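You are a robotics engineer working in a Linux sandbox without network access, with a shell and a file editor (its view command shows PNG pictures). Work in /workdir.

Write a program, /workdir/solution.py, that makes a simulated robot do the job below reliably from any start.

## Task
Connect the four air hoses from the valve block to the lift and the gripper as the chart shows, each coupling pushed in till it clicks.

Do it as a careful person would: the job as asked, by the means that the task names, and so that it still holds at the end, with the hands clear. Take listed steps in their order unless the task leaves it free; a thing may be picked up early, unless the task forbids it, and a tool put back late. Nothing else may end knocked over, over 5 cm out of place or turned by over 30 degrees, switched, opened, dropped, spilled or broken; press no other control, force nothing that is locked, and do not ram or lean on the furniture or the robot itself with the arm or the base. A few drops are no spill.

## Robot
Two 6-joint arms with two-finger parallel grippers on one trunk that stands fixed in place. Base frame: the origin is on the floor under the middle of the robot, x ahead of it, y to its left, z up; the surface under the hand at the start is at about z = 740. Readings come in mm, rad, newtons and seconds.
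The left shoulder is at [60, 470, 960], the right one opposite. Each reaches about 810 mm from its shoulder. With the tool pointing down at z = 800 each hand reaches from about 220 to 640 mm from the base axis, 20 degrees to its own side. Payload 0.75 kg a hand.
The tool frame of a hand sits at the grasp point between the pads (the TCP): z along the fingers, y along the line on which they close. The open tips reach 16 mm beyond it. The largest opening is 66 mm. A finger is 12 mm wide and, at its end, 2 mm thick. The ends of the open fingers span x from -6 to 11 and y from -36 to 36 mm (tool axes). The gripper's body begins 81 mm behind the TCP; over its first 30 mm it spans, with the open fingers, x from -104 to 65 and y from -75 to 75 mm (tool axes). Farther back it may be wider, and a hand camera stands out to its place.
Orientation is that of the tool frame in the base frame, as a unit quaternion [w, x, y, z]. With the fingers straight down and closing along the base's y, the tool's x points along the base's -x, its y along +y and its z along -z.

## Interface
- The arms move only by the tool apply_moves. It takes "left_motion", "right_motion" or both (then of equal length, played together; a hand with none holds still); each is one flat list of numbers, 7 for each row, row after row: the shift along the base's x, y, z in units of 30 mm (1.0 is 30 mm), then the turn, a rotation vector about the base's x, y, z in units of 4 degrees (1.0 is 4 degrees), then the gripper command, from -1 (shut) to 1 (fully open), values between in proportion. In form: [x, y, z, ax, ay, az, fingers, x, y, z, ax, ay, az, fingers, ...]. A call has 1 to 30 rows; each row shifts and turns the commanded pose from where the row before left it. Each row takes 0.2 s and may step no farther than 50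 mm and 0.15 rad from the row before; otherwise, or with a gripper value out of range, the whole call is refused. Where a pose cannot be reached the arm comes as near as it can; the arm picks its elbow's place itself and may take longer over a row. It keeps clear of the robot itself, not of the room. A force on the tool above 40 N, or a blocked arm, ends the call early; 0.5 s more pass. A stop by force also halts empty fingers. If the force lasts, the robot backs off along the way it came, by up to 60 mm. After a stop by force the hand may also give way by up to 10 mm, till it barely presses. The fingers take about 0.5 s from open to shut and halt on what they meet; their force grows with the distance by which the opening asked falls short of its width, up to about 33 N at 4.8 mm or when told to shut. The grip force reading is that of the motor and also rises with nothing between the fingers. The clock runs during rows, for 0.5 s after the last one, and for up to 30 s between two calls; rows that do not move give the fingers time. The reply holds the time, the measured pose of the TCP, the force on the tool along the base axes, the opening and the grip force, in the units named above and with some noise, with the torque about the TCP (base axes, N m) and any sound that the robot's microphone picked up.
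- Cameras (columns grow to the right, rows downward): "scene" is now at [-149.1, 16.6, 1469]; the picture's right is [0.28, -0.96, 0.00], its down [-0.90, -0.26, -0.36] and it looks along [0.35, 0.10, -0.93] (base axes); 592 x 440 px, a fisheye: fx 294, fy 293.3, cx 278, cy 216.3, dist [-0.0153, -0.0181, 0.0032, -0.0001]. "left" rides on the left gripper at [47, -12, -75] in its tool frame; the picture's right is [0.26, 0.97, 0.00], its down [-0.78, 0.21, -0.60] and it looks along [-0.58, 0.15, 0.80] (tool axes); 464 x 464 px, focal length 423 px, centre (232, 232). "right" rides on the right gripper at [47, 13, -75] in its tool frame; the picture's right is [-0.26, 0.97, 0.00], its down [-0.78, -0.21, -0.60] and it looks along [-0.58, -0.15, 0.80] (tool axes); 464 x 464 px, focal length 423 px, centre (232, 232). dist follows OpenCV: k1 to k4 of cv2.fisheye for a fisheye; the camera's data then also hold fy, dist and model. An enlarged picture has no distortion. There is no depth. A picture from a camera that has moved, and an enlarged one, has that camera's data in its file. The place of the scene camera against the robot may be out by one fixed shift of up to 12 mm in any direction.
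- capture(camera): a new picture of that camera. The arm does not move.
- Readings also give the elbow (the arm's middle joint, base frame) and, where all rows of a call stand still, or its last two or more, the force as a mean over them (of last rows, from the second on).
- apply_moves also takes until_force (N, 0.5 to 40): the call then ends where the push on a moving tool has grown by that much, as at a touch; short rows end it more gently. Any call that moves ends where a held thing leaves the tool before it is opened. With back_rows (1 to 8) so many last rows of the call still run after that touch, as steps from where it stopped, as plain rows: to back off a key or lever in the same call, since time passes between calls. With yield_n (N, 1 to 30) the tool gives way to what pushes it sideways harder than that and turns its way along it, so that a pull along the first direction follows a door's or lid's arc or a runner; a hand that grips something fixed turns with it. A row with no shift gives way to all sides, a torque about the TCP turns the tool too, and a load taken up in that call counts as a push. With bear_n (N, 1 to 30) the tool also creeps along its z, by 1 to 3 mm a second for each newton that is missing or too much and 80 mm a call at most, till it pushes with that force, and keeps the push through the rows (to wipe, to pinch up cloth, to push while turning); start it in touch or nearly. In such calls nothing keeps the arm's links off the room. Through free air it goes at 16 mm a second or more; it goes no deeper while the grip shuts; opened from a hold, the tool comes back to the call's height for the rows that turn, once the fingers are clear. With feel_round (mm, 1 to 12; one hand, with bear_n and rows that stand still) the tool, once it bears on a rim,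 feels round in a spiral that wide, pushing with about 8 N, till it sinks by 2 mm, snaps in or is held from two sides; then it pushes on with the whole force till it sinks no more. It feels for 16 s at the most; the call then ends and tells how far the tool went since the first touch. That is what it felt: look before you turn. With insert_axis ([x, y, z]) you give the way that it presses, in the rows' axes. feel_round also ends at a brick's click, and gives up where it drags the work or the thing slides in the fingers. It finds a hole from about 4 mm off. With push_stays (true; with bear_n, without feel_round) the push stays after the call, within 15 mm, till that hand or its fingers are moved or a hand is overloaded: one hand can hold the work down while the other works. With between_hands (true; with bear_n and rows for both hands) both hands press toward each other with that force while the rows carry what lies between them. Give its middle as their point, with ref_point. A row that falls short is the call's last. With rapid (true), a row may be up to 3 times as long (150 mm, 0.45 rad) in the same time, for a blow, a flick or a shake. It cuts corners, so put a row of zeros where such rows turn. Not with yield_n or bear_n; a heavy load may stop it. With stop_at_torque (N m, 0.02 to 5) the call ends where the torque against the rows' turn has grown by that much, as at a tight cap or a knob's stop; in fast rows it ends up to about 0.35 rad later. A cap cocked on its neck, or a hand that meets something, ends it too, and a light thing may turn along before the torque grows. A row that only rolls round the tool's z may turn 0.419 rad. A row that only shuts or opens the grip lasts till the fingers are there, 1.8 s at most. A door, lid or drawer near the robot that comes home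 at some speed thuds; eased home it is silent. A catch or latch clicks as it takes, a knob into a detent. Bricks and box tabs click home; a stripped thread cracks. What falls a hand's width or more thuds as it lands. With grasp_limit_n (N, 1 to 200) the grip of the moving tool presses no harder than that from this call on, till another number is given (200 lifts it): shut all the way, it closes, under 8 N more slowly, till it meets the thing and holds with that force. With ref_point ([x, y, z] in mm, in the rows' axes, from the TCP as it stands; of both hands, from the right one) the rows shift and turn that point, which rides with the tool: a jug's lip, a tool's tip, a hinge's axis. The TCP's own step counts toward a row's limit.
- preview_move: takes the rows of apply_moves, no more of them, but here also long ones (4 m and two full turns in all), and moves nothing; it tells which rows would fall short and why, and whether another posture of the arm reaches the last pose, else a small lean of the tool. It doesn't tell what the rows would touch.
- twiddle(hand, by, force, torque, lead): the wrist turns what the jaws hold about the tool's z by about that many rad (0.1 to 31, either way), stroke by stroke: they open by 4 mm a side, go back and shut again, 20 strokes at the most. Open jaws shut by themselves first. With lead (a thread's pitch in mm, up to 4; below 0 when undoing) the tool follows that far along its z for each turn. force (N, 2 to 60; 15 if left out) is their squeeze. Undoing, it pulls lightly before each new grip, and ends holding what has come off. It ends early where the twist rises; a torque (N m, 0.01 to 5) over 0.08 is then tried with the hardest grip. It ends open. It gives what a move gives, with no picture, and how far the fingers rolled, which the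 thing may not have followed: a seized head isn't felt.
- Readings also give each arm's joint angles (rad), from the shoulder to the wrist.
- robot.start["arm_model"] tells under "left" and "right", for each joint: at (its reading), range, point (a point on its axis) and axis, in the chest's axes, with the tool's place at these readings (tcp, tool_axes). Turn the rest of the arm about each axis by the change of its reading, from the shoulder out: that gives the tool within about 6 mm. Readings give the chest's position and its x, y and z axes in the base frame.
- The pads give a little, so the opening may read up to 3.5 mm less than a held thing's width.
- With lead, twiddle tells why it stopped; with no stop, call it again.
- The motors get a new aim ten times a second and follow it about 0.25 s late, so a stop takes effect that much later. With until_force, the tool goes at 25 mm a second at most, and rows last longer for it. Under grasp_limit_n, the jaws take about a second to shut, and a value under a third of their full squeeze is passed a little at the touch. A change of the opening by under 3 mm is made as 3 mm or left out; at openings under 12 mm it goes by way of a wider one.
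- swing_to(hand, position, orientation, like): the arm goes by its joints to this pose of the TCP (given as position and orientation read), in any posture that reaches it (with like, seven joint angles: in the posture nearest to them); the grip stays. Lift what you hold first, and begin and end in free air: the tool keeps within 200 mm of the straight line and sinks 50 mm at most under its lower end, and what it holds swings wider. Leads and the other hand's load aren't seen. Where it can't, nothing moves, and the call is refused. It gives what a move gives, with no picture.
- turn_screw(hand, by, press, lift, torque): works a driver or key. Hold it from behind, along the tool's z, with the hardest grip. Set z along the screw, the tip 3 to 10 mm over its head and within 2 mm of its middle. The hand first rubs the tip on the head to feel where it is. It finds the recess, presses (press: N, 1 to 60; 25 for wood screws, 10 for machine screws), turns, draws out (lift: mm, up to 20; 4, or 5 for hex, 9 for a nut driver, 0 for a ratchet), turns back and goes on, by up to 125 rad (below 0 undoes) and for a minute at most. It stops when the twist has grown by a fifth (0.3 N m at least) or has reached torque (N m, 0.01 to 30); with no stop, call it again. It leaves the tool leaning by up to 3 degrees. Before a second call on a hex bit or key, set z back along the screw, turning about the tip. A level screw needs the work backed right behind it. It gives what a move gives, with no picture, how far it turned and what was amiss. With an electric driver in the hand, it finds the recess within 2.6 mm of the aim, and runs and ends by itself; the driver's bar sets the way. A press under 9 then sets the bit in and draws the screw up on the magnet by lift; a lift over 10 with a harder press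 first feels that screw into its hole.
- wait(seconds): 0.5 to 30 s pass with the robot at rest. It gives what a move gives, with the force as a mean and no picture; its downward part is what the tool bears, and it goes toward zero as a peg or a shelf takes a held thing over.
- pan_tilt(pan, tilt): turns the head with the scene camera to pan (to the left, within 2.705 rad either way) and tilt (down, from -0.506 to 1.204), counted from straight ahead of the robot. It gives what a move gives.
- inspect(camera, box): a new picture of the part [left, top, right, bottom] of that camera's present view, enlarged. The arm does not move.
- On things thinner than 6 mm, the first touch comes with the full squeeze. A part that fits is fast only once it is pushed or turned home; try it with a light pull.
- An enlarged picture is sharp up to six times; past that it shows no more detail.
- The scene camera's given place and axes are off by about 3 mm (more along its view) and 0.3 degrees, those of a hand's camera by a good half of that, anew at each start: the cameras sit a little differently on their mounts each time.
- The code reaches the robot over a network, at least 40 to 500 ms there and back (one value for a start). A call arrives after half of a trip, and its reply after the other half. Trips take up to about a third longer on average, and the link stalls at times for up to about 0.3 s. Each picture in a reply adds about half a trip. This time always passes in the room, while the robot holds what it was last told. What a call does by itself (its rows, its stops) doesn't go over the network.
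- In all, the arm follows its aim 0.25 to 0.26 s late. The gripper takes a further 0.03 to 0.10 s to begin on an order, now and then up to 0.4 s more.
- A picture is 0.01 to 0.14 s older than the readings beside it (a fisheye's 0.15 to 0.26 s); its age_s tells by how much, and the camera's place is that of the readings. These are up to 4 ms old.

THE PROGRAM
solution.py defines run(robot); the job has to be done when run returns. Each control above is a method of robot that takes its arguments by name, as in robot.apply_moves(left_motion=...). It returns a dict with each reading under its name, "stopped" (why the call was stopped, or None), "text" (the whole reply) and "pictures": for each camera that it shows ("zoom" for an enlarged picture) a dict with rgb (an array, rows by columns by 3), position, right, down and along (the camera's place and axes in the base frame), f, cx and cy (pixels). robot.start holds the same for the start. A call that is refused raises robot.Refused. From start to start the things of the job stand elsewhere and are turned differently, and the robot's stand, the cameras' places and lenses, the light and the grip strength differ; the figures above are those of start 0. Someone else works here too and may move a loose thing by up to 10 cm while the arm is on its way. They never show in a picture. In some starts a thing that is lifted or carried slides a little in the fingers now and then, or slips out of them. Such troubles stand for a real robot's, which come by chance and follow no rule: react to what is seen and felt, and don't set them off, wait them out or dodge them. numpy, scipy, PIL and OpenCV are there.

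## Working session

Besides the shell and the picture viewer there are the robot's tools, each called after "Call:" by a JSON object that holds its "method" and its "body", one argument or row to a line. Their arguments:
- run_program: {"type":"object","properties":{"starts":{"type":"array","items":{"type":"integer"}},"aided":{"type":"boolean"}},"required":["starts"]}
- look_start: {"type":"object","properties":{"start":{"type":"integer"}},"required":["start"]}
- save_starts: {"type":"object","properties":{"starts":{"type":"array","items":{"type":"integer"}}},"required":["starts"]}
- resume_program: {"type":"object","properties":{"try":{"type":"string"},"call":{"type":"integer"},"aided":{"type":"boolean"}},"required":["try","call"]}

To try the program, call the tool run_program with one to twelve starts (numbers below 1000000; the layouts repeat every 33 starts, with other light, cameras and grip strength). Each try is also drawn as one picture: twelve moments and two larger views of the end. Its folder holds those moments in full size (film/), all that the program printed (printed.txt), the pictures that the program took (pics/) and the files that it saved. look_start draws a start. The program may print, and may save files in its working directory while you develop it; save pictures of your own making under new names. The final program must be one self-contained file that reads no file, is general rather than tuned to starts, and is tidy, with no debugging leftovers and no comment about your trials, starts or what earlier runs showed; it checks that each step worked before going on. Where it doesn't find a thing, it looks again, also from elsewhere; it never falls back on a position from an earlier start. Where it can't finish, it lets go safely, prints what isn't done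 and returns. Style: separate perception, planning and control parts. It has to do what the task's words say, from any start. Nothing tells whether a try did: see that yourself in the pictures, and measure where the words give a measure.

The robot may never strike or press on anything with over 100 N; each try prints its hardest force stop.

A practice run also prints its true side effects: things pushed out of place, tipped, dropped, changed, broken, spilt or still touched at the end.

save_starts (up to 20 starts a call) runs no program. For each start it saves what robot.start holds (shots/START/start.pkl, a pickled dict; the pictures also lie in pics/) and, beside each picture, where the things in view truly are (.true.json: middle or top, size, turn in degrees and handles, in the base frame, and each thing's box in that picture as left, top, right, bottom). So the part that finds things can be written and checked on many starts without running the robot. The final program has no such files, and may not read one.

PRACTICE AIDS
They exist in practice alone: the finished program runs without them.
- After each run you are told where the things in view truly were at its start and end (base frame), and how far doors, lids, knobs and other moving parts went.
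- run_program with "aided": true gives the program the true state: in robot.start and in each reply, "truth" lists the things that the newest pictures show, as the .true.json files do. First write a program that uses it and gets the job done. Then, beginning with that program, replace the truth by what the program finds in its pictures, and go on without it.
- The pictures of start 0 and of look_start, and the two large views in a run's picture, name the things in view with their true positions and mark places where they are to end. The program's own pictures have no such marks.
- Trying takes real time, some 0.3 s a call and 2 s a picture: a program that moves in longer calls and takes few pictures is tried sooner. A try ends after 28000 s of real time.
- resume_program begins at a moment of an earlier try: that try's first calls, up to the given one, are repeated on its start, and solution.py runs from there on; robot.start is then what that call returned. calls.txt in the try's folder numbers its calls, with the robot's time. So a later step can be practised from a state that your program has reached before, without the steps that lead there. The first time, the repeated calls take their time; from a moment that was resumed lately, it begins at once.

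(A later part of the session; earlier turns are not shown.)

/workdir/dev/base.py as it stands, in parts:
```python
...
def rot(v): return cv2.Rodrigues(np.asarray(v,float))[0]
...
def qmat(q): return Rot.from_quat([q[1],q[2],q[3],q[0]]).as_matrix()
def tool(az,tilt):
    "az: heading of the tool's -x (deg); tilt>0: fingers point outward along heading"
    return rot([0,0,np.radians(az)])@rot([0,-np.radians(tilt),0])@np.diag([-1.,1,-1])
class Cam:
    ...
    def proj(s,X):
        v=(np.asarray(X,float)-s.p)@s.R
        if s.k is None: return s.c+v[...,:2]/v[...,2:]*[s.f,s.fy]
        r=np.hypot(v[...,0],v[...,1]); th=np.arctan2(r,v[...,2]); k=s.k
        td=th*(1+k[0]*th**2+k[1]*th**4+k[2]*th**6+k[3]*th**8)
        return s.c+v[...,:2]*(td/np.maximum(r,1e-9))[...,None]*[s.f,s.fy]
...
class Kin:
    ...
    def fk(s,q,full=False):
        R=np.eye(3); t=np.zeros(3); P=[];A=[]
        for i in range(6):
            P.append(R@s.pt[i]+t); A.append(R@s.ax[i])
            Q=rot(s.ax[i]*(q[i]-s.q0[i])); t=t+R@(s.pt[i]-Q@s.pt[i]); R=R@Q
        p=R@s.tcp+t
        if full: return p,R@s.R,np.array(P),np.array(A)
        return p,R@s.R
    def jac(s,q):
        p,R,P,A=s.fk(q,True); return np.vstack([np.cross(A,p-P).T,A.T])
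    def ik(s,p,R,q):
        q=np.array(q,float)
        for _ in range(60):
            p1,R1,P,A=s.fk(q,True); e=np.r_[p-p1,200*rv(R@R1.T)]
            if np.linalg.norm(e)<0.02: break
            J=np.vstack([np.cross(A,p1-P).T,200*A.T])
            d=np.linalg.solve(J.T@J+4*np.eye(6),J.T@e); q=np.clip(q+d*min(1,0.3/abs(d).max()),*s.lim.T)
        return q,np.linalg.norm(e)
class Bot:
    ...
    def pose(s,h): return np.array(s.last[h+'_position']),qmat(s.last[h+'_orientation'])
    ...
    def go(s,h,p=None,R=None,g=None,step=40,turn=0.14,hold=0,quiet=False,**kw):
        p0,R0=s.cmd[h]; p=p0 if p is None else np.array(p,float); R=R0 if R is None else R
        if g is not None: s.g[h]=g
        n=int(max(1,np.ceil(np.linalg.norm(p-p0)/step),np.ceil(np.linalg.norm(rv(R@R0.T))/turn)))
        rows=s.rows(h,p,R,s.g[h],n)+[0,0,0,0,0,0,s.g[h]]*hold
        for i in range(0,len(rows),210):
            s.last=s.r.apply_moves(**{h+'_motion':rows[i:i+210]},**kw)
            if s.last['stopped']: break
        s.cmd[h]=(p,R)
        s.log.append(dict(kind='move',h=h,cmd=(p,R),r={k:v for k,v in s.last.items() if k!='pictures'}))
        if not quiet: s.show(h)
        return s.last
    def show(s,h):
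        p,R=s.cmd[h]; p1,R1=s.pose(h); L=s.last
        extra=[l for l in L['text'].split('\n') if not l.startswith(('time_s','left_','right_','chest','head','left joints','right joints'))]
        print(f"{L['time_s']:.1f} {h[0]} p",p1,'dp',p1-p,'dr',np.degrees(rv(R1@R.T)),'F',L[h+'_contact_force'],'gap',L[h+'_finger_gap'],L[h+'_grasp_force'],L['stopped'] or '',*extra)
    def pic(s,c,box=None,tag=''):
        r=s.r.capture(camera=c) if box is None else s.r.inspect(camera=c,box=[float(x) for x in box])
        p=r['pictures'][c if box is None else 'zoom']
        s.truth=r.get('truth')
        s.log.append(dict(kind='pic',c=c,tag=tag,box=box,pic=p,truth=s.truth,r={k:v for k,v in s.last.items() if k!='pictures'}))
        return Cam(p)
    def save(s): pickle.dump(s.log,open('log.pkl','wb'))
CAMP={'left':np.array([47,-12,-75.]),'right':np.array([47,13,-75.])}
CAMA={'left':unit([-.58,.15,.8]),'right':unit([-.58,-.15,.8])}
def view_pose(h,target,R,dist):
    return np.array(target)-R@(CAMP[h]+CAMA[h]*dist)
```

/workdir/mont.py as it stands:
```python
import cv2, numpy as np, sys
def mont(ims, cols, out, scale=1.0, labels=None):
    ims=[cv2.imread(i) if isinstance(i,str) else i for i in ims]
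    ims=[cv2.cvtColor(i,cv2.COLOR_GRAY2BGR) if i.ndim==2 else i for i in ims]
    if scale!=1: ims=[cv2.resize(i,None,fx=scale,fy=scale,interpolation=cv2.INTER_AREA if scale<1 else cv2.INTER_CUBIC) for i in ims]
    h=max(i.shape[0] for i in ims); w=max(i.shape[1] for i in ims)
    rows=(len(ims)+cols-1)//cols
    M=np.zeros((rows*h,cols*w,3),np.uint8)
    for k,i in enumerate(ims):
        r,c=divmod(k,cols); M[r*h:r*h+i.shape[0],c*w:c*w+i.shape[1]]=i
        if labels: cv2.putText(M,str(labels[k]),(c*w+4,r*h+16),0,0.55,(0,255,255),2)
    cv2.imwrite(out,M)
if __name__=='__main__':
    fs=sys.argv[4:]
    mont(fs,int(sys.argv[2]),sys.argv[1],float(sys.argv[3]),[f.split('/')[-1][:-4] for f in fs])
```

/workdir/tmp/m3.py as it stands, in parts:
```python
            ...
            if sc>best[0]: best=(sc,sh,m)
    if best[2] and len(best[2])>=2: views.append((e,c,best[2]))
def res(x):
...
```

```bash
cd /workdir && cat > tmp/m4.py <<'E'
import sys; sys.path.insert(0,'/workdir/dev')
from base import *
log=pickle.load(open('runs/005_start0/log.pkl','rb'))
S=pickle.load(open('/workdir/shots/0/start.pkl','rb'))
K=Kin(S['arm_model']['left']); I=[0,1,3,4,5,6]
np.set_printoptions(precision=1)
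qp=np.array(S['left_joint angles'])[I]
for e in log[1:36]:
    if e['kind']!='move': continue
    q=np.array(e['r']['left_joint angles'])[I]; p=np.array(e['r']['left_position']);R=qmat(e['r']['left_orientation'])
    qc,_=K.ik(*e['cmd'],q); qm,_=K.ik(p,R,q)
    tau=K.jac(q).T@np.r_[np.array(e['r']['left_contact_force'])/1000,e['r']['left_ft_torque']]
    print((qm-qp)*1000,(qc-qm)*1000,np.round(tau,2),K.fk(q)[0]-p); qp=qm
E
python3 tmp/m4.py
```

```text
[-632.2 -429.3  677.3    7.2 -267.3 -628.5] [ 0.7 -1.5  6.2 -7.  -7.   0.2] [ 0.1 -0.2 -1.3  0.1 -0.7  0.1] [ 0. -0. -0.]
[ 0.3  0.8  1.   0.5  0.2 -1.9] [ 0.5 -2.3  5.2 -7.5 -7.2  2. ] [ 0.1  0.  -1.6  0.1 -1.   0. ] [ 0.1 -0.3 -0.1]
[-0.6 -0.5  0.5 -0.   0.  -0.6] [ 1.1 -1.8  4.8 -7.5 -7.3  2.6] [ 0.2 -0.1 -1.3  0.1 -0.7  0. ] [ 0.3  0.1 -0.1]
[ 0.1 -0.2  0.6  0.  -0.3  0.1] [ 1.  -1.6  4.2 -7.5 -6.9  2.5] [ 0.1  0.1 -1.   0.1 -0.7  0.1] [0.4 0.1 0. ]
[0. 0. 0. 0. 0. 0.] [ 0.1  1.6  1.1 -7.5 -7.1  1.6] [ 0.3 -0.  -0.5  0.3 -0.3  0.1] [0.4 0.1 0. ]
[-2.1 -0.5  0.5  2.  -0.5 -4.5] [ 1.3  5.3 -2.4 -9.4 -6.8  5.2] [0.2 0.1 0.3 0.1 0.1 0.1] [ 0.4 -0.1  0.6]
[-2.4  0.7 -1.  -0.   0.3 -2.4] [ 2.8  7.8 -4.4 -9.4 -7.3  6.8] [-0.1  0.2  0.7 -0.1  0.2  0. ] [ 0.  -0.4  0.5]
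[-0.1  0.2 -0.6 -0.   0.3 -0.1] [ 2.  10.7 -6.9 -9.4 -7.7  6. ] [ 0.   0.   0.4 -0.   0.2  0. ] [-0.1 -0.4  0.4]
[-0.9  0.5 -0.5 -0.  -0.  -0.9] [ 2.  13.5 -9.6 -9.4 -7.8  6. ] [0.2 0.1 1.4 0.2 0.8 0.1] [-0.  -0.1 -0.2]
[ 1.1  3.3 -6.6 -0.5  1.3  1.2] [ 0.  13.4 -6.1 -8.9 -9.2  3.9] [-0.   0.1  1.4 -0.   0.8  0.1] [-0.4  0.2  0. ]
[-1.7  0.9 -1.2 -0.   0.3 -1.7] [ 0.9 15.7 -8.  -8.9 -9.6  4.8] [0.3 0.4 1.4 0.2 0.7 0. ] [-0.1  0.2 -0.1]
[-0.1  4.3 -4.8  0.5  2.5 -0.2] [  0.1  14.6  -6.4  -9.4 -12.1   4.1] [-0.1  0.3  1.6 -0.   0.8  0.1] [-0.   0.2 -0.5]
[-2.7  3.4 -3.3 -0.  -0.1 -2.7] [  2.   14.3  -6.2  -9.4 -12.1   6. ] [0.1 0.1 1.2 0.  0.7 0. ] [ 0.   0.  -0.2]
[-0.1  1.8 -1.1  0.  -0.7 -0.1] [  1.3  15.7  -8.2  -9.4 -11.4   5.3] [0.1 0.4 1.5 0.  0.7 0. ] [-0.1  0.  -0.3]
[ 0.2  1.   0.4  0.  -1.4  0.2] [  4.5  15.5  -9.4  -9.4 -10.    8.5] [-0.2  0.5  1.6 -0.2  0.8  0. ] [ 0.3 -0.   0.2]
[ 0.3  4.  -6.  -0.   1.9  0.3] [  7.5  12.3  -4.2  -9.4 -11.9  11.5] [ 0.2  0.3  1.2  0.1  0.6 -0. ] [-0.1  0.1 -0.1]
[-0.7  1.6  0.5  0.  -2.1 -0.7] [11.6 11.5 -5.5 -9.4 -9.9 15.6] [-0.1  0.3  1.4 -0.1  0.7 -0.1] [-0.1  0.2  0.2]
[ 2.1  0.  -0.7  0.   0.7  4.1] [ 12.8  12.3  -5.6  -9.4 -10.5  14.8] [-0.   0.5  1.5 -0.1  0.7 -0.1] [-0.1 -0.  -0.6]
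[ 1.3  1.8 -2.7  4.5  1.9  2.3] [ 14.9  11.4  -3.7 -13.9 -12.4  15.8] [-0.2  0.2  1.1 -0.3  0.6 -0.1] [ 0.1 -0.4 -0.3]
[ 0.9 -2.2  1.8 -1.  -3.5  1.1] [ 17.3  14.4  -6.4 -12.9  -9.   18. ] [-0.1  0.4  1.4 -0.2  0.8 -0. ] [ 0.  -0.3 -0.4]
[ 4.1  1.  -1.   0.  -0.1  4.1] [ 16.5  14.3  -6.3 -12.9  -8.9  17.3] [-0.   0.2  0.8 -0.1  0.4 -0.1] [-0.2  0.1 -0.4]
[ 2.5  0.   0.3  0.  -0.4  2.5] [ 17.3  15.2  -7.5 -12.9  -8.5  18. ] [-0.1  0.4  1.4 -0.2  0.7 -0.1] [-0.3 -0.3 -0.3]
[ 2.7  0.7 -0.6  0.  -0.1  2.7] [ 17.9  15.4  -7.7 -12.9  -8.5  18.6] [-0.3 -0.2  0.8 -0.3  0.7 -0.1] [ 0.1 -0.2  0. ]
[ 4.9  4.6 -3.1  1.1  2.3  4.7] [ 16.3  11.7  -5.5 -14.  -10.8  17.3] [-0.1  0.4  1.7 -0.2  0.9 -0.1] [-0.3  0.1 -0.2]
[ 1.3 -0.  -1.7 -0.5 -0.2  1.5] [ 15.   11.   -6.5 -13.4  -7.2  15.8] [-0.3 -0.1  1.1 -0.3  0.7 -0.1] [-0.3 -0.2 -0.1]
[ 0.2  0.1 -1.5 -0.   1.4  0.3] [ 14.7  10.2  -7.7 -13.4  -5.1  15.5] [-0.1  0.4  1.7 -0.1  0.8 -0. ] [-0.4 -0.1 -0.2]
[ 2.1 -0.2 -1.8  0.   2.   2.1] [ 12.6   9.7  -8.6 -13.4  -3.7  13.4] [-0.   0.3  1.3 -0.   0.6 -0. ] [-0.1  0.4 -0.2]
[-1.2 -1.3 -1.8 -0.   3.1 -1.2] [ 13.9  10.3  -9.5 -13.4  -3.4  14.6] [-0.2  0.7  1.8 -0.2  0.6 -0. ] [ 0.2 -0.   0.1]
[-0.2  0.  -3.1  0.5  5.  -0.2] [ 14.    9.6  -9.2 -13.9  -5.   14.8] [-0.1  0.5  1.  -0.1  0.3  0. ] [-0.2  0.1  0.1]
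[ 0.3  0.4 -5.5 -0.   5.1  0.4] [ 13.7   8.5  -6.4 -13.9  -6.7  14.5] [-0.2  0.3  1.2 -0.2  0.5 -0. ] [0.1 0.1 0. ]
[ 1.2  0.1 -3.1 -1.4  5.5  1.6] [ 12.5   7.7  -6.  -12.5  -8.8  12.9] [0.2 0.6 1.2 0.1 0.4 0. ] [-0.2 -0.  -0.3]
[ 0.2  0.1 -1.5 -0.   1.4  0.3] [ 12.3   6.9  -7.2 -12.5  -6.7  12.6] [ 0.1  0.3  0.8  0.   0.3 -0. ] [ 0.2 -0.1 -0.1]
[-2.4  0.2 -3.2  1.9  2.6 -2.7] [ 14.6   6.1  -6.8 -14.4  -5.9  15.3] [-0.4  0.6  1.2 -0.4  0.4 -0.1] [-0.2 -0.3 -0.1]
[ 0.6 -0.9  0.6 -0.5 -1.6  0.7] [ 14.    6.4 -10.1 -13.9  -0.9  14.6] [-0.2  0.3  1.2 -0.2  0.5 -0.1] [-0.3 -0.2 -0.2]
```

```bash
cd /workdir && python3 - <<'E'
s=open('dev/base.py').read()
s=s.replace("""        s.cmd[h]=(p,R)
        s.log""","""        s.cmd[h]=(p,R)
        if s.last['stopped'] or 'out of reach' in s.last['text'] or 'bear_n' in kw or 'yield_n' in kw:
            s.show(h); s.cmd[h]=s.pose(h); quiet=True
        s.log""")
s=s.replace("    def save(s)","""    def zoom(s,X,mm,c='scene',tag=''):
        cam=s.scene if c=='scene' else s.handcam(c)
        u,v=cam.proj(X); h=mm/2*cam.f/np.linalg.norm(np.array(X)-cam.p)
        return s.pic(c,[u-h,v-h,u+h,v+h],tag)
    def handcam(s,h):
        p,R=s.pose(h); sg=1 if h=='left' else -1
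        return Cam(dict(position=p+R@CAMP[h],right=R@[.26*sg,.97,0],down=R@[-.78,.21*sg,-.6],along=R@CAMA[h],f=422.8,cx=232,cy=232))
    def head(s,pan=0,tilt=.9):
        s.r.pan_tilt(pan=pan,tilt=tilt); s.scene=s.pic('scene')
    def save(s)""")
open('dev/base.py','w').write(s)
E
cat > solution.py <<'E'
import sys; sys.path.insert(0,'/workdir/dev')
from base import *
def run(robot):
    b=Bot(robot); h='left'
    try:
        b.go('right',[330,-400,1000],tool(0,0))
        b.head()
        c=np.array([374,274,746.]); az=9; a=rot([0,0,np.radians(az)])[:,0]; c=c+3*a
        R=tool(az,-35); G=np.array([0,0,10.])
        p=c-R@G
        b.go(h,p-R[:,2]*60,R,g=0.1); b.pic(h)
        b.go(h,p-R[:,2]*20,step=10); b.pic(h)
        b.go(h,p+[0,0,8],step=5); b.pic(h); b.zoom(c,250)
        b.go(h,p+[0,0,-15],step=2,until_force=6); b.pic(h)
        b.go(h,hold=2)
        b.go(h,g=-1,hold=3); b.pic(h); b.zoom(c,120)
        b.go(h,b.cmd[h][0]+[0,0,100],step=20); b.pic(h); b.zoom(b.cmd[h][0],400)
        b.go(h,b.cmd[h][0]+[0,0,100],tool(-20,55),step=20); b.pic(h); b.zoom(b.cmd[h][0]-[0,0,100],500); print(b.q(h))
        b.go(h,[400,180,1200],tool(-40,55),step=20); b.pic(h); 
        for i in range(4): b.zoom([400,180,1000],600)
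    finally: b.save()
E
```

```text
(no output)
```

Call:
{"method": "run_program", "body": {
  "starts": [0],
  "aided": true
}}

```text
start 0: the program ran to its end; ended at 25 s after 28 calls; force stops 0; side effects: air blue hose a is still touched; picture: runs/006_start0/film.png
truly, at the start (base frame, mm): yellow hose middle [364.0, 342.0, 743.0]; yellow coupling middle [267.0, 397.0, 746.0], turned -106.0 degrees; yellow coupling middle [252.0, 347.0, 746.0], turned -106.0 degrees; green hose middle [367.0, -253.0, 743.0]; green coupling middle [262.0, -213.0, 746.0], turned -98.0 degrees; green coupling middle [255.0, -264.0, 746.0], turned -98.0 degrees; blue hose middle [485.0, 265.0, 743.0]; blue coupling middle [374.0, 274.0, 746.0], turned -81.0 degrees; blue coupling middle [382.0, 223.0, 746.0], turned -81.0 degrees; red hose middle [530.0, -354.0, 743.0]; red coupling middle [419.0, -352.0, 746.0], turned -78.0 degrees; red coupling middle [429.0, -403.0, 746.0], turned -78.0 degrees
truly, at the end (base frame, mm): yellow hose middle [364.0, 342.0, 743.0]; yellow coupling middle [267.0, 397.0, 746.0], turned -106.0 degrees; yellow coupling middle [252.0, 347.0, 746.0], turned -106.0 degrees; green hose middle [367.0, -253.0, 743.0]; green coupling middle [262.0, -213.0, 746.0], turned -98.0 degrees; green coupling middle [255.0, -264.0, 746.0], turned -98.0 degrees; blue hose middle [443.0, 145.0, 1097.0]; blue coupling middle [404.0, 170.0, 1196.0], turned -129.0 degrees; blue coupling middle [449.0, 130.0, 903.0], turned 22.0 degrees; red hose middle [530.0, -354.0, 743.0]; red coupling middle [419.0, -352.0, 746.0], turned -78.0 degrees; red coupling middle [429.0, -403.0, 746.0], turned -78.0 degrees
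1.8 r p [ 329.1 -397.1 1004.3] dp [-0.9  2.9  4.3] dr [ 0.34  0.11 -0.11] F [3.4, 0.6, 1.0] gap 66.0 0.0 
5.7 l p [411.9 282.8 803.7] dp [-4.72  2.05  0.36] dr [ 0.   -0.2   0.87] F [-4.0, 1.5, 0.6] gap 36.0 0.0 
7.6 l p [394.6 280.4 776.4] dp [0.64 3.24 5.83] dr [-0.46 -0.82  1.15] F [1.3, 0.4, 1.1] gap 36.0 0.0 
9.1 l p [382.8 278.4 766.5] dp [0.17 3.03 4.31] dr [-0.34 -0.56  1.23] F [2.5, 0.0, 0.2] gap 36.0 0.1 
11.5 l p [381.5 278.6 760.3] dp [-1.13  3.23 21.11] dr [-0.21 -0.33  0.94] F [4.2, -1.0, 1.2] gap 36.0 0.2 stopped in row 6 (left hand): the force on the tool changed by as much as was asked; the commanded pose now lies on the row's line, as far along as the tool got stopped in row 6 (left hand): the force on the tool changed by as much as was asked; the commanded pose now lies on the row's line, as far along as the tool got
13.1 l p [380.2 279.  761. ] dp [-1.3  0.4  0.7] dr [ 0.08  0.37 -0.03] F [-1.2, 1.2, 0.7] gap 36.0 0.1 
14.7 l p [380.2 278.9 761. ] dp [-1.3  0.3  0.7] dr [ 0.08  0.37 -0.03] F [1.3, 0.0, -0.3] gap 12.4 33.3 
16.8 l p [378.8 278.7 852.6] dp [-2.7  0.1 -7.7] dr [0.24 1.48 0.01] F [0.2, 0.8, -2.8] gap 12.4 32.5 
20.5 l p [383.6 277.5 960.9] dp [ 2.1 -1.1  0.6] dr [0.42 0.55 0.17] F [3.1, -2.5, 0.7] gap 12.4 32.9 
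[ 0.68 -0.24  2.49 -1.66  0.27  1.86]
24.2 l p [ 402.1  180.6 1194.1] dp [ 2.1  0.6 -5.9] dr [ 0.89  0.73 -0.17] F [-3.4, 2.7, -2.3] gap 12.4 33.2
```

```bash
cd /workdir; python3 - <<'E'
from mont import *
import glob
fs=[f for f in sorted(glob.glob('runs/006_start0/pics/*.png')) if '000_' not in f and 'scene' not in f]
mont([cv2.resize(cv2.imread(f),(400,400),interpolation=cv2.INTER_AREA) for f in fs],4,'tmp/a.png',1,[f[-12:-4] for f in fs])
E
```

```text
(no output)
```

View /workdir/tmp/a.png

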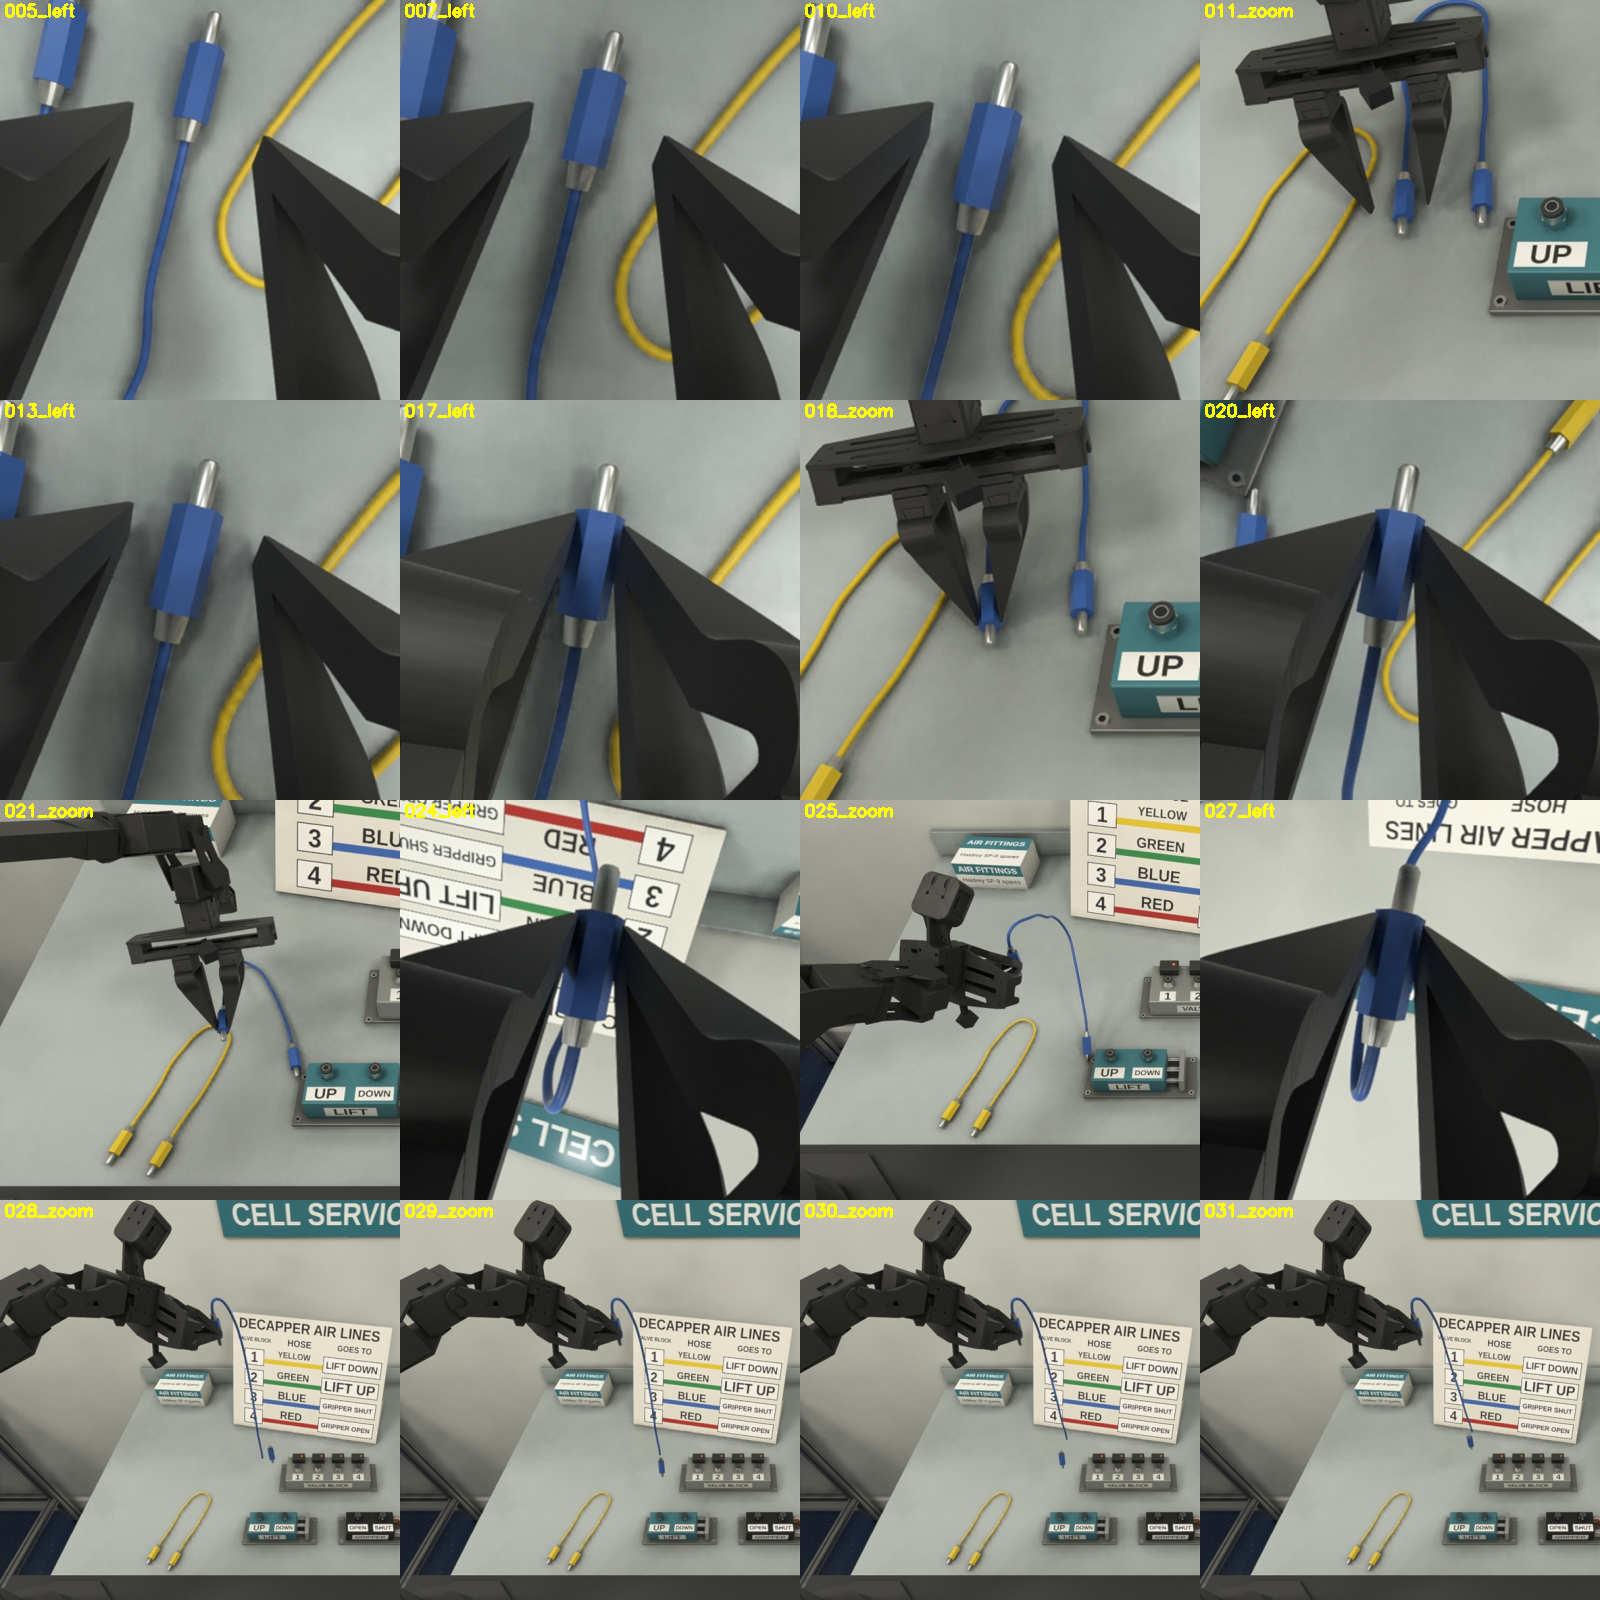

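```bash
cd /workdir && cat > solution.py <<'E'
import sys; sys.path.insert(0,'/workdir/dev')
from base import *
def run(robot):
    b=Bot(robot)
    try:
        b.go('right',[330,-400,1000],tool(0,0))
        b.go('left',[330,400,1000],tool(0,0))
        b.head()
        b.pic('scene',[200,160,350,310])
        b.pic('scene',[225,165,315,255])
        b.pic('scene',[205,215,275,285])
        b.pic('scene',[275,215,345,285])
        for h,sg,y0 in (('left',1,138),('right',-1,-83)):
            for az,tl,tg,d in [(-30,-20,(380,y0/2),300),(-40,0,(400,y0/2),300),(-10,0,(400,y0/2),300),(-70,0,(400,y0/2),300),(-40,20,(400,y0/2),300),(0,-30,(320,y0),190),(-20,0,(460,10),230),(-20,0,(330,y0),170),(-60,10,(330,y0),170),(-75,30,(330,y0),200),(-75,30,(460,10),230),(-10,30,(460,10),230),(-10,30,(330,y0),200)]:
                R=tool(az*sg,tl); p=view_pose(h,[*tg,785],R,d)
                b.go(h,p,R,hold=2,quiet=True)
                b.pic(h)
            for az in (-15,-80):
              for S in ([333,y0+28*sg,797],[476,10+75*sg,797]):
                R=tool(az*sg,55); p=np.array(S)+[0,0,45]-R[:,2]*12
                b.go(h,p+[0,0,30],R,quiet=True)
                b.go(h,p,R,hold=2); print(b.q(h)); b.pic(h); b.pic(h,[140,0,340,200])
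            b.go(h,b.cmd[h][0]+[0,0,100]); b.go(h,[330,400*sg,1000],tool(0,0))
        h='left'
        for tl in (-37,0):
            R=tool(0,tl); b.go(h,view_pose(h,[374,274,746],R,140),R); b.pic(h); b.pic(h,[120,120,344,344])
    finally: b.save()
E
```

```text
(no output)
```

Call:
{"method": "run_program", "body": {
  "starts": [0]
}}

```text
start 0: the program ran to its end; ended at 102 s after 102 calls; force stops 0; side effects: none; picture: runs/007_start0/film.png
truly, at the start (base frame, mm): yellow hose middle [364.0, 342.0, 743.0]; yellow coupling middle [267.0, 397.0, 746.0], turned -106.0 degrees; yellow coupling middle [252.0, 347.0, 746.0], turned -106.0 degrees; green hose middle [367.0, -253.0, 743.0]; green coupling middle [262.0, -213.0, 746.0], turned -98.0 degrees; green coupling middle [255.0, -264.0, 746.0], turned -98.0 degrees; blue hose middle [485.0, 265.0, 743.0]; blue coupling middle [374.0, 274.0, 746.0], turned -81.0 degrees; blue coupling middle [382.0, 223.0, 746.0], turned -81.0 degrees; red hose middle [530.0, -354.0, 743.0]; red coupling middle [419.0, -352.0, 746.0], turned -78.0 degrees; red coupling middle [429.0, -403.0, 746.0], turned -78.0 degrees
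truly, at the end (base frame, mm): yellow hose middle [364.0, 342.0, 743.0]; yellow coupling middle [267.0, 397.0, 746.0], turned -106.0 degrees; yellow coupling middle [252.0, 347.0, 746.0], turned -106.0 degrees; green hose middle [367.0, -253.0, 743.0]; green coupling middle [262.0, -213.0, 746.0], turned -98.0 degrees; green coupling middle [255.0, -264.0, 746.0], turned -98.0 degrees; blue hose middle [485.0, 265.0, 743.0]; red hose middle [530.0, -354.0, 743.0]; red coupling middle [419.0, -352.0, 746.0], turned -78.0 degrees; red coupling middle [429.0, -403.0, 746.0], turned -78.0 degrees; hose chart middle [745.0, 66.0, 873.0], turned -101.0 degrees
0.122 rad)
87.6 r p [ 322.1 -110.7  851.6] dp [-1.41  2.84  2.72] dr [ 0.51 -0.44  1.31] F [0.8, 0.6, 2.5] gap 66.0 0.1 
[ 1.25  0.38  2.19 -1.7   0.75  2.43]
90.8 r p [463.9 -69.  850.7] dp [-2.61 -1.46  1.82] dr [ 0.02 -0.2   0.93] F [-1.0, -0.1, 1.4] gap 66.0 0.0 
[ 0.96  0.6   1.75 -1.64  0.55  2.09]
93.0 r p [394.6 -91.  857. ] dp [ 63.31  29.68 -21.88] dr [ -1.27  -0.57 -32.14] F [2.1, 4.0, -2.8] gap 66.0 0.0  right hand out of reach, approached as far as the arm can: row 5 (row 5: joint 4, 6 at its end (1 is at the shoulder); short by 8.0 mm and 0.07 rad)
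93.8 r p [393.4 -91.6 856.5] dp [62.11 29.08  7.62] dr [ -1.07   0.01 -32.4 ] F [0.3, 5.4, -3.4] gap 66.0 0.1  right hand out of reach, approached as far as the arm can: row 1 (row 1: joint 4, 6 at its end (1 is at the shoulder); short by 13.0 mm and 0.105 rad)
[ 0.86  0.38  2.13 -3.05  0.31  3.07]
95.2 r p [393.7 -92.  857.2] dp [-80.59 -17.32 -21.68] dr [ -1.06   0.15 -32.33] F [0.1, 4.0, -2.7] gap 66.0 0.1  right hand out of reach, approached as far as the arm can: row 1 (row 1: joint 4, 6 at its end (1 is at the shoulder); short by 17.0 mm and 0.105 rad)
96.0 r p [393.6 -92.2 857. ] dp [-80.69 -17.52   8.12] dr [ -1.17   0.13 -32.42] F [0.6, 2.4, -2.5] gap 66.0 0.0  right hand out of reach, approached as far as the arm can: row 1 (row 1: joint 4, 6 at its end (1 is at the shoulder); short by 16.0 mm and 0.105 rad)
[ 0.86  0.38  2.13 -3.05  0.31  3.07]
97.9 r p [391.1 -95.8 945.1] dp [ -2.5  -3.6 -11.9] dr [-0.62  0.23  0.98] F [-1.5, 0.5, -3.5] gap 66.0 0.0  right hand out of reach, approached as far as the arm can: row 3 (row 3: the arm can't take that pose from this posture; short by 5.0 mm and 0.0 rad)
98.8 r p [391.3 -95.7 946.6] dp [ 61.3 304.3 -53.4] dr [ 22.26 -50.39  45.13] F [0.8, 1.3, -1.5] gap 66.0 0.0  right hand out of reach, approached as far as the arm can: row 1 (row 1: the arm can't take that pose from this posture; short by 31.0 mm and 0.14 rad)
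99.7 l p [403.5 125.4 953.9] dp [  34.54 -139.59  157.69] dr [-35.   -86.18 -35.58] F [0.7, -2.0, -0.7] gap 66.0 0.0  left hand out of reach, approached as far as the arm can: row 1 (row 1: the arm can't take that pose from this posture; short by 15.0 mm and 0.122 rad)
101.1 l p [401.4 125.7 952.5] dp [  61.64 -139.29  169.44] dr [-20.82 -50.78 -41.53] F [2.0, -2.4, -1.4] gap 66.0 0.0  left hand out of reach, approached as far as the arm can: row 1 (row 1: the arm can't take that pose from this posture; short by 23.0 mm and 0.122 rad)
```

```bash
cd /workdir; cat > show.py <<'E'
import sys,glob,pickle
from mont import *
d=sys.argv[1]; cols=int(sys.argv[2]); size=int(sys.argv[3]); sel=eval(sys.argv[4])
log=[e for e in pickle.load(open(glob.glob(f'runs/{d}*/log.pkl')[0],'rb')) if e['kind']=='pic']
sel=[i for i in sel if i<len(log)]
mont([cv2.resize(log[i]['pic']['rgb'][...,::-1],(size,size),interpolation=cv2.INTER_AREA if size<464 else cv2.INTER_CUBIC) for i in sel],cols,'tmp/a.png',1,[f"{i} {log[i]['c']} {log[i]['tag']}" for i in sel]); print(len(log))
E
python3 show.py 007 4 420 "[17,18,19,20,21,22,38,39,42,43,47,49]"
```

```text
51
```

View /workdir/tmp/a.png

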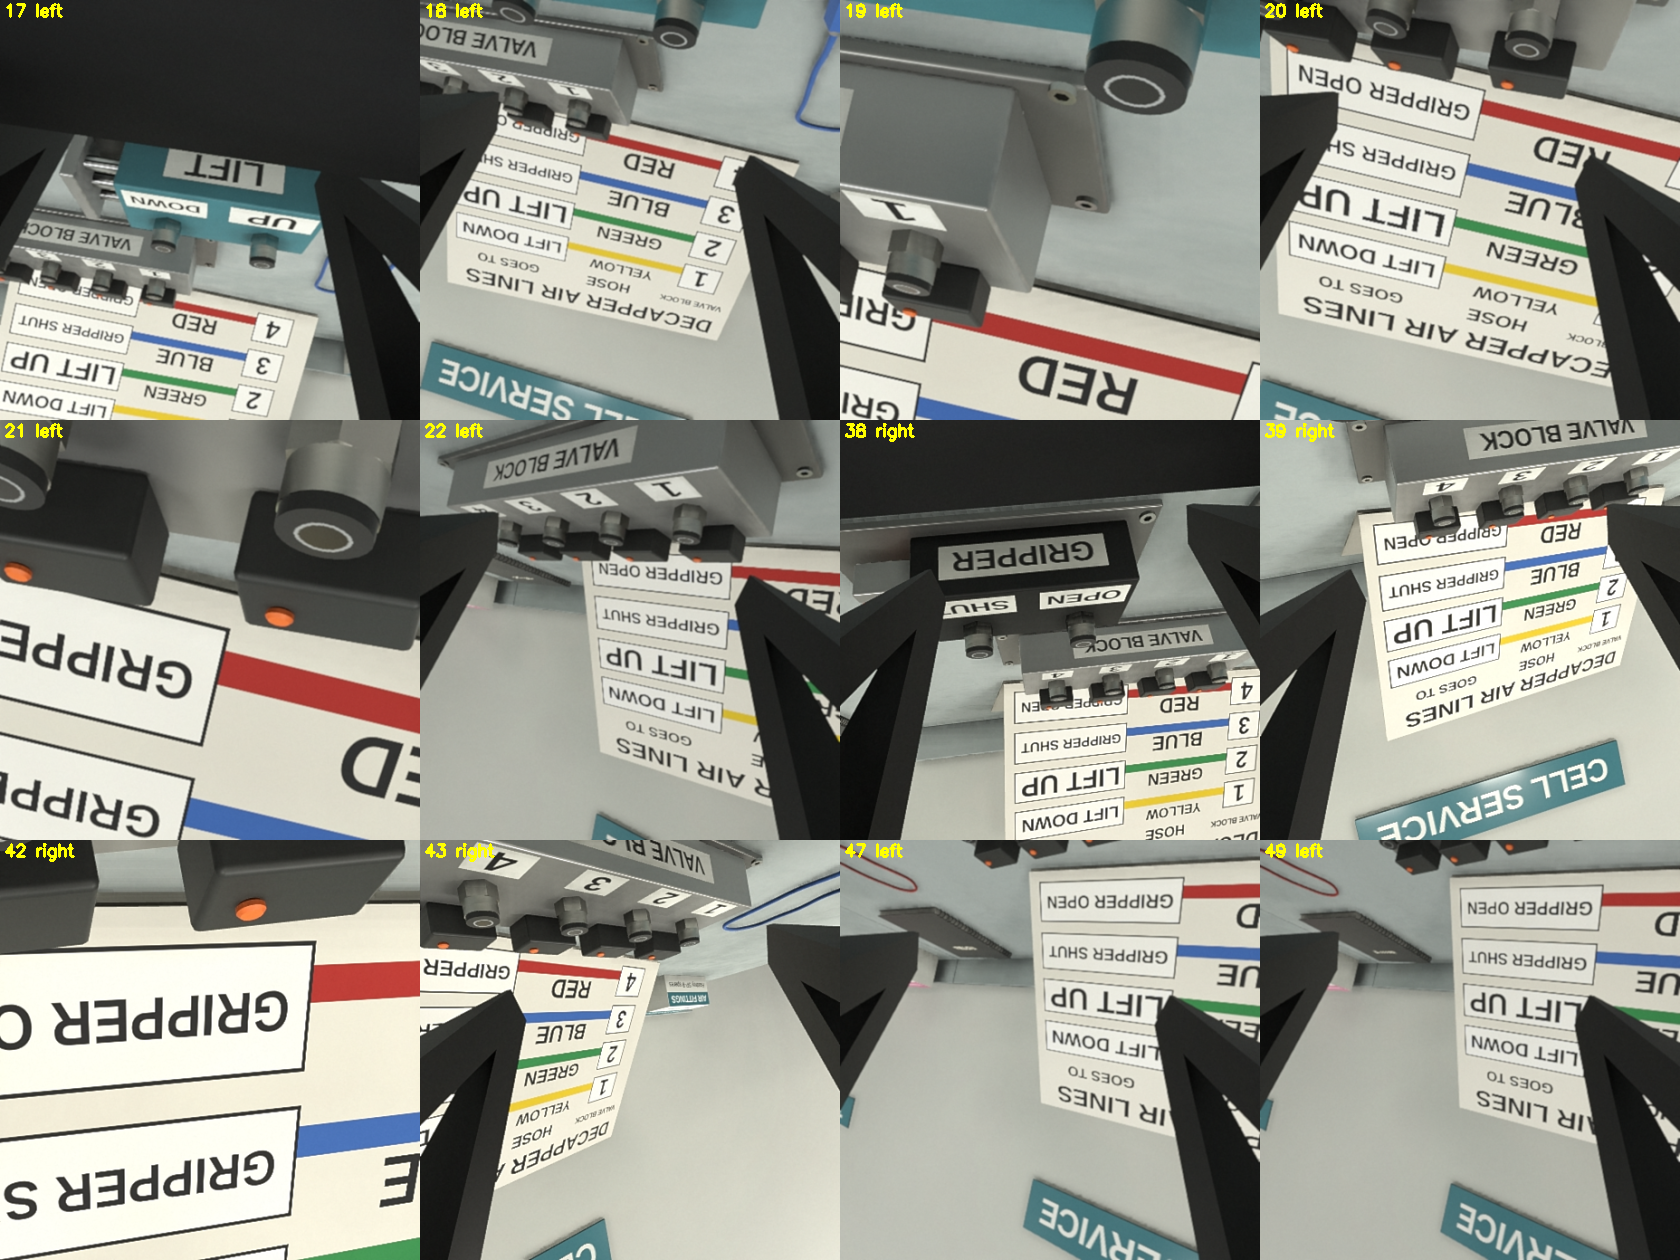

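```bash
cd /workdir && sed -e 's/005_start0/007_start0/' -e 's/len(best\[2\])>=2/len(best[2])>=3/' tmp/m3.py > tmp/m5.py && cat >> tmp/m5.py <<'E'
out=[]
for i,(e,c,m) in enumerate(views):
    d=s.x[24+6*i:30+6*i] if e['c']!='scene' else s.x[24:30]
    c2=Cam(e['pic']); c2.p=c.p+d[:3]; c2.R=rot(np.radians(d[3:]))@c.R; c2.c=c2.c-.5
    out.append((e['c'],c2,[j for j,v in m]))
pickle.dump((s.x[:24].reshape(3,8),out),open('tmp/ba.pkl','wb'))
E
python3 tmp/m5.py
```

```text
[[457.03   8.76 779.24  -0.49 -12.39 -18.06  59.94   9.17]
 [312.38 133.22 781.74  -0.45 -13.84 -17.89  30.04   9.38]
 [311.43 -86.46 781.47  -0.48 -13.64 -18.11  40.02   9.47]]
rms 0.17297219158456303
scene 10 [20.81 -5.87  2.9   0.25  1.1  -0.17]
scene 7 [ 0. -0.  0.  0.  0.  0.]
scene 3 [-0. -0. -0. -0.  0.  0.]
scene 3 [-0.  0.  0. -0.  0. -0.]
left 7 cam [-3.69 -1.62 -1.93] tcp [-2.59 -4.88 -1.67] rot [-2.24 -0.74  0.27] rot tool [ 1.58 -1.75  0.31] [0.94 0.66 0.   0.88 0.16 1.93 0.46]
left 7 cam [-2.76 -2.02  0.19] tcp [-2.   -5.31  1.56] rot [-2.43 -0.64 -0.17] rot tool [ 1.48 -2.03  0.2 ] [0.99 0.23 0.   1.65 0.01 1.28 0.3 ]
left 7 cam [-4.46 -2.34  1.64] tcp [-3.95 -5.83  1.84] rot [-2.53 -0.39 -0.23] rot tool [ 2.42 -0.83  0.24] [1.09 0.38 0.   1.42 0.   1.35 0.91]
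left 8 cam [-1.6  -3.54 -1.12] tcp [-0.26 -6.17  0.79] rot [-1.97 -1.12 -0.16] rot tool [-0.38 -2.23  0.22] [ 0.83  0.19  0.    1.71  0.02  1.27 -0.4 ]
left 7 cam [-4.78 -3.16  3.11] tcp [-5.34 -6.53  4.78] rot [-2.7   0.06 -0.78] rot tool [ 2.25 -1.69  0.05] [ 1.11 -0.01  0.    2.21 -0.21  0.64  0.56]
left 4 cam [-8.69 -2.85 -2.05] tcp [-6.63 -5.93 -0.48] rot [-2.22 -1.61 -0.24] rot tool [ 1.56 -2.26  0.26] [0.96 0.76 0.   0.97 0.01 1.42 0.62]
left 7 cam [-3.   -3.05  0.83] tcp [-2.   -5.53  3.21] rot [-2.09 -1.   -0.17] rot tool [ 0.2  -2.31  0.19] [ 0.88  0.2   0.    2.15  0.08  0.64 -0.24]
left 4 cam [-1.64  3.16  0.88] tcp [ 0.73  4.8  -0.1 ] rot [ 1.38 -1.32  1.11] rot tool [-1.98  0.97 -0.17] [ 0.61  0.1   0.    2.48  1.16  0.38 -1.76]
left 5 cam [-2.52 -0.4  -1.57] tcp [ 0.21 -0.1   0.04] rot [-0.32 -2.15  0.96] rot tool [-2.2  -0.88  0.18] [ 0.64  0.42  0.    1.88  0.69  0.54 -1.22]
left 3 cam [-12.78  -3.06   1.87] tcp [-13.32  -7.28   1.2 ] rot [-2.45  0.6  -1.78] rot tool [3.07 0.14 0.27] [ 1.2   0.59  0.    1.57 -0.64  0.8   1.44]
right 7 cam [ 1.73  1.77 -3.69] tcp [ 4.52 -0.45 -2.87] rot [-1.55 -1.84  0.29] rot tool [ 2.22 -0.83  0.49] [0.98 0.8  0.   0.63 0.17 2.02 0.51]
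right 8 cam [ 4.22  0.74 -1.86] tcp [ 6.22  0.44 -0.78] rot [-1.3  -2.    1.86] rot tool [ 2.31 -0.71 -1.82] [1.02 0.31 0.   1.54 0.01 1.31 0.33]
right 7 cam [ 2.12  0.49 -1.29] tcp [4.9  0.28 0.61] rot [-1.16 -2.06  1.46] rot tool [ 1.49 -1.84 -1.46] [ 1.12  0.47  0.    1.28 -0.01  1.4   0.95]
right 7 cam [ 4.76  3.14 -1.36] tcp [ 5.89  1.68 -1.72] rot [-1.78 -1.85  1.95] rot tool [ 2.37  1.07 -1.9 ] [ 0.87  0.26  0.    1.62  0.02  1.28 -0.35]
right 8 cam [2.85 3.07 1.13] tcp [2.62 5.43 2.46] rot [-0.79 -1.71  2.89] rot tool [ 0.64 -0.8  -3.29] [ 1.15  0.06  0.    2.12 -0.24  0.67  0.61]
right 4 cam [-3.38  1.8  -4.76] tcp [ 0.32  0.54 -2.35] rot [-1.73 -2.87  1.16] rot tool [ 2.6  -2.14 -1.12] [0.98 0.84 0.   0.82 0.   1.49 0.64]
right 5 cam [ 0.23  0.46 -1.03] tcp [2.09 1.33 0.24] rot [-1.19 -1.58  2.82] rot tool [ 1.69 -1.09 -2.79] [1.04 0.46 0.   1.67 0.   1.02 0.69]
right 5 cam [ 2.26  4.55 -1.44] tcp [ 1.43  5.41 -1.33] rot [-1.12 -1.49  3.18] rot tool [ 1.31  0.28 -3.43] [ 0.97  0.31  0.    1.98  0.04  0.69 -0.11]
right 4 cam [-1.02  6.62 -2.98] tcp [-4.93  7.79 -3.62] rot [-1.07 -1.49  3.87] rot tool [-0.45  0.76 -4.19] [ 0.76  0.17  0.    2.37  1.07  0.33 -1.54]
right 4 cam [-2.27  6.04 -4.03] tcp [-5.15  6.25 -5.62] rot [-1.89 -1.71  3.2 ] rot tool [ 0.25  1.49 -3.8 ] [ 0.68  0.45  0.    1.84  0.67  0.54 -1.17]
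right 3 cam [-4.33  5.06  0.09] tcp [-2.79  8.    3.49] rot [-0.82 -2.44  2.49] rot tool [-0.16 -2.26 -2.77] [ 1.21  0.65  0.    1.47 -0.62  0.84  1.41]
right 3 cam [-6.01  7.94  1.14] tcp [-7.11 14.22  3.2 ] rot [-0.23 -1.37  4.06] rot tool [-3.01 -1.22 -2.8 ] [ 1.25  0.38  0.    2.19 -1.7   0.75  2.43]
right 3 cam [-6.76  8.32 -2.13] tcp [-10.43  12.52  -1.57] rot [-1.17 -1.51  3.67] rot tool [-1.85 -0.18 -3.69] [ 0.86  0.38  0.    2.13 -3.05  0.31  3.07]
right 3 cam [-6.57  8.18 -1.88] tcp [-10.31  12.48  -1.39] rot [-1.15 -1.43  3.73] rot tool [-1.94 -0.14 -3.68] [ 0.86  0.38  0.    2.13 -3.05  0.31  3.07]
```

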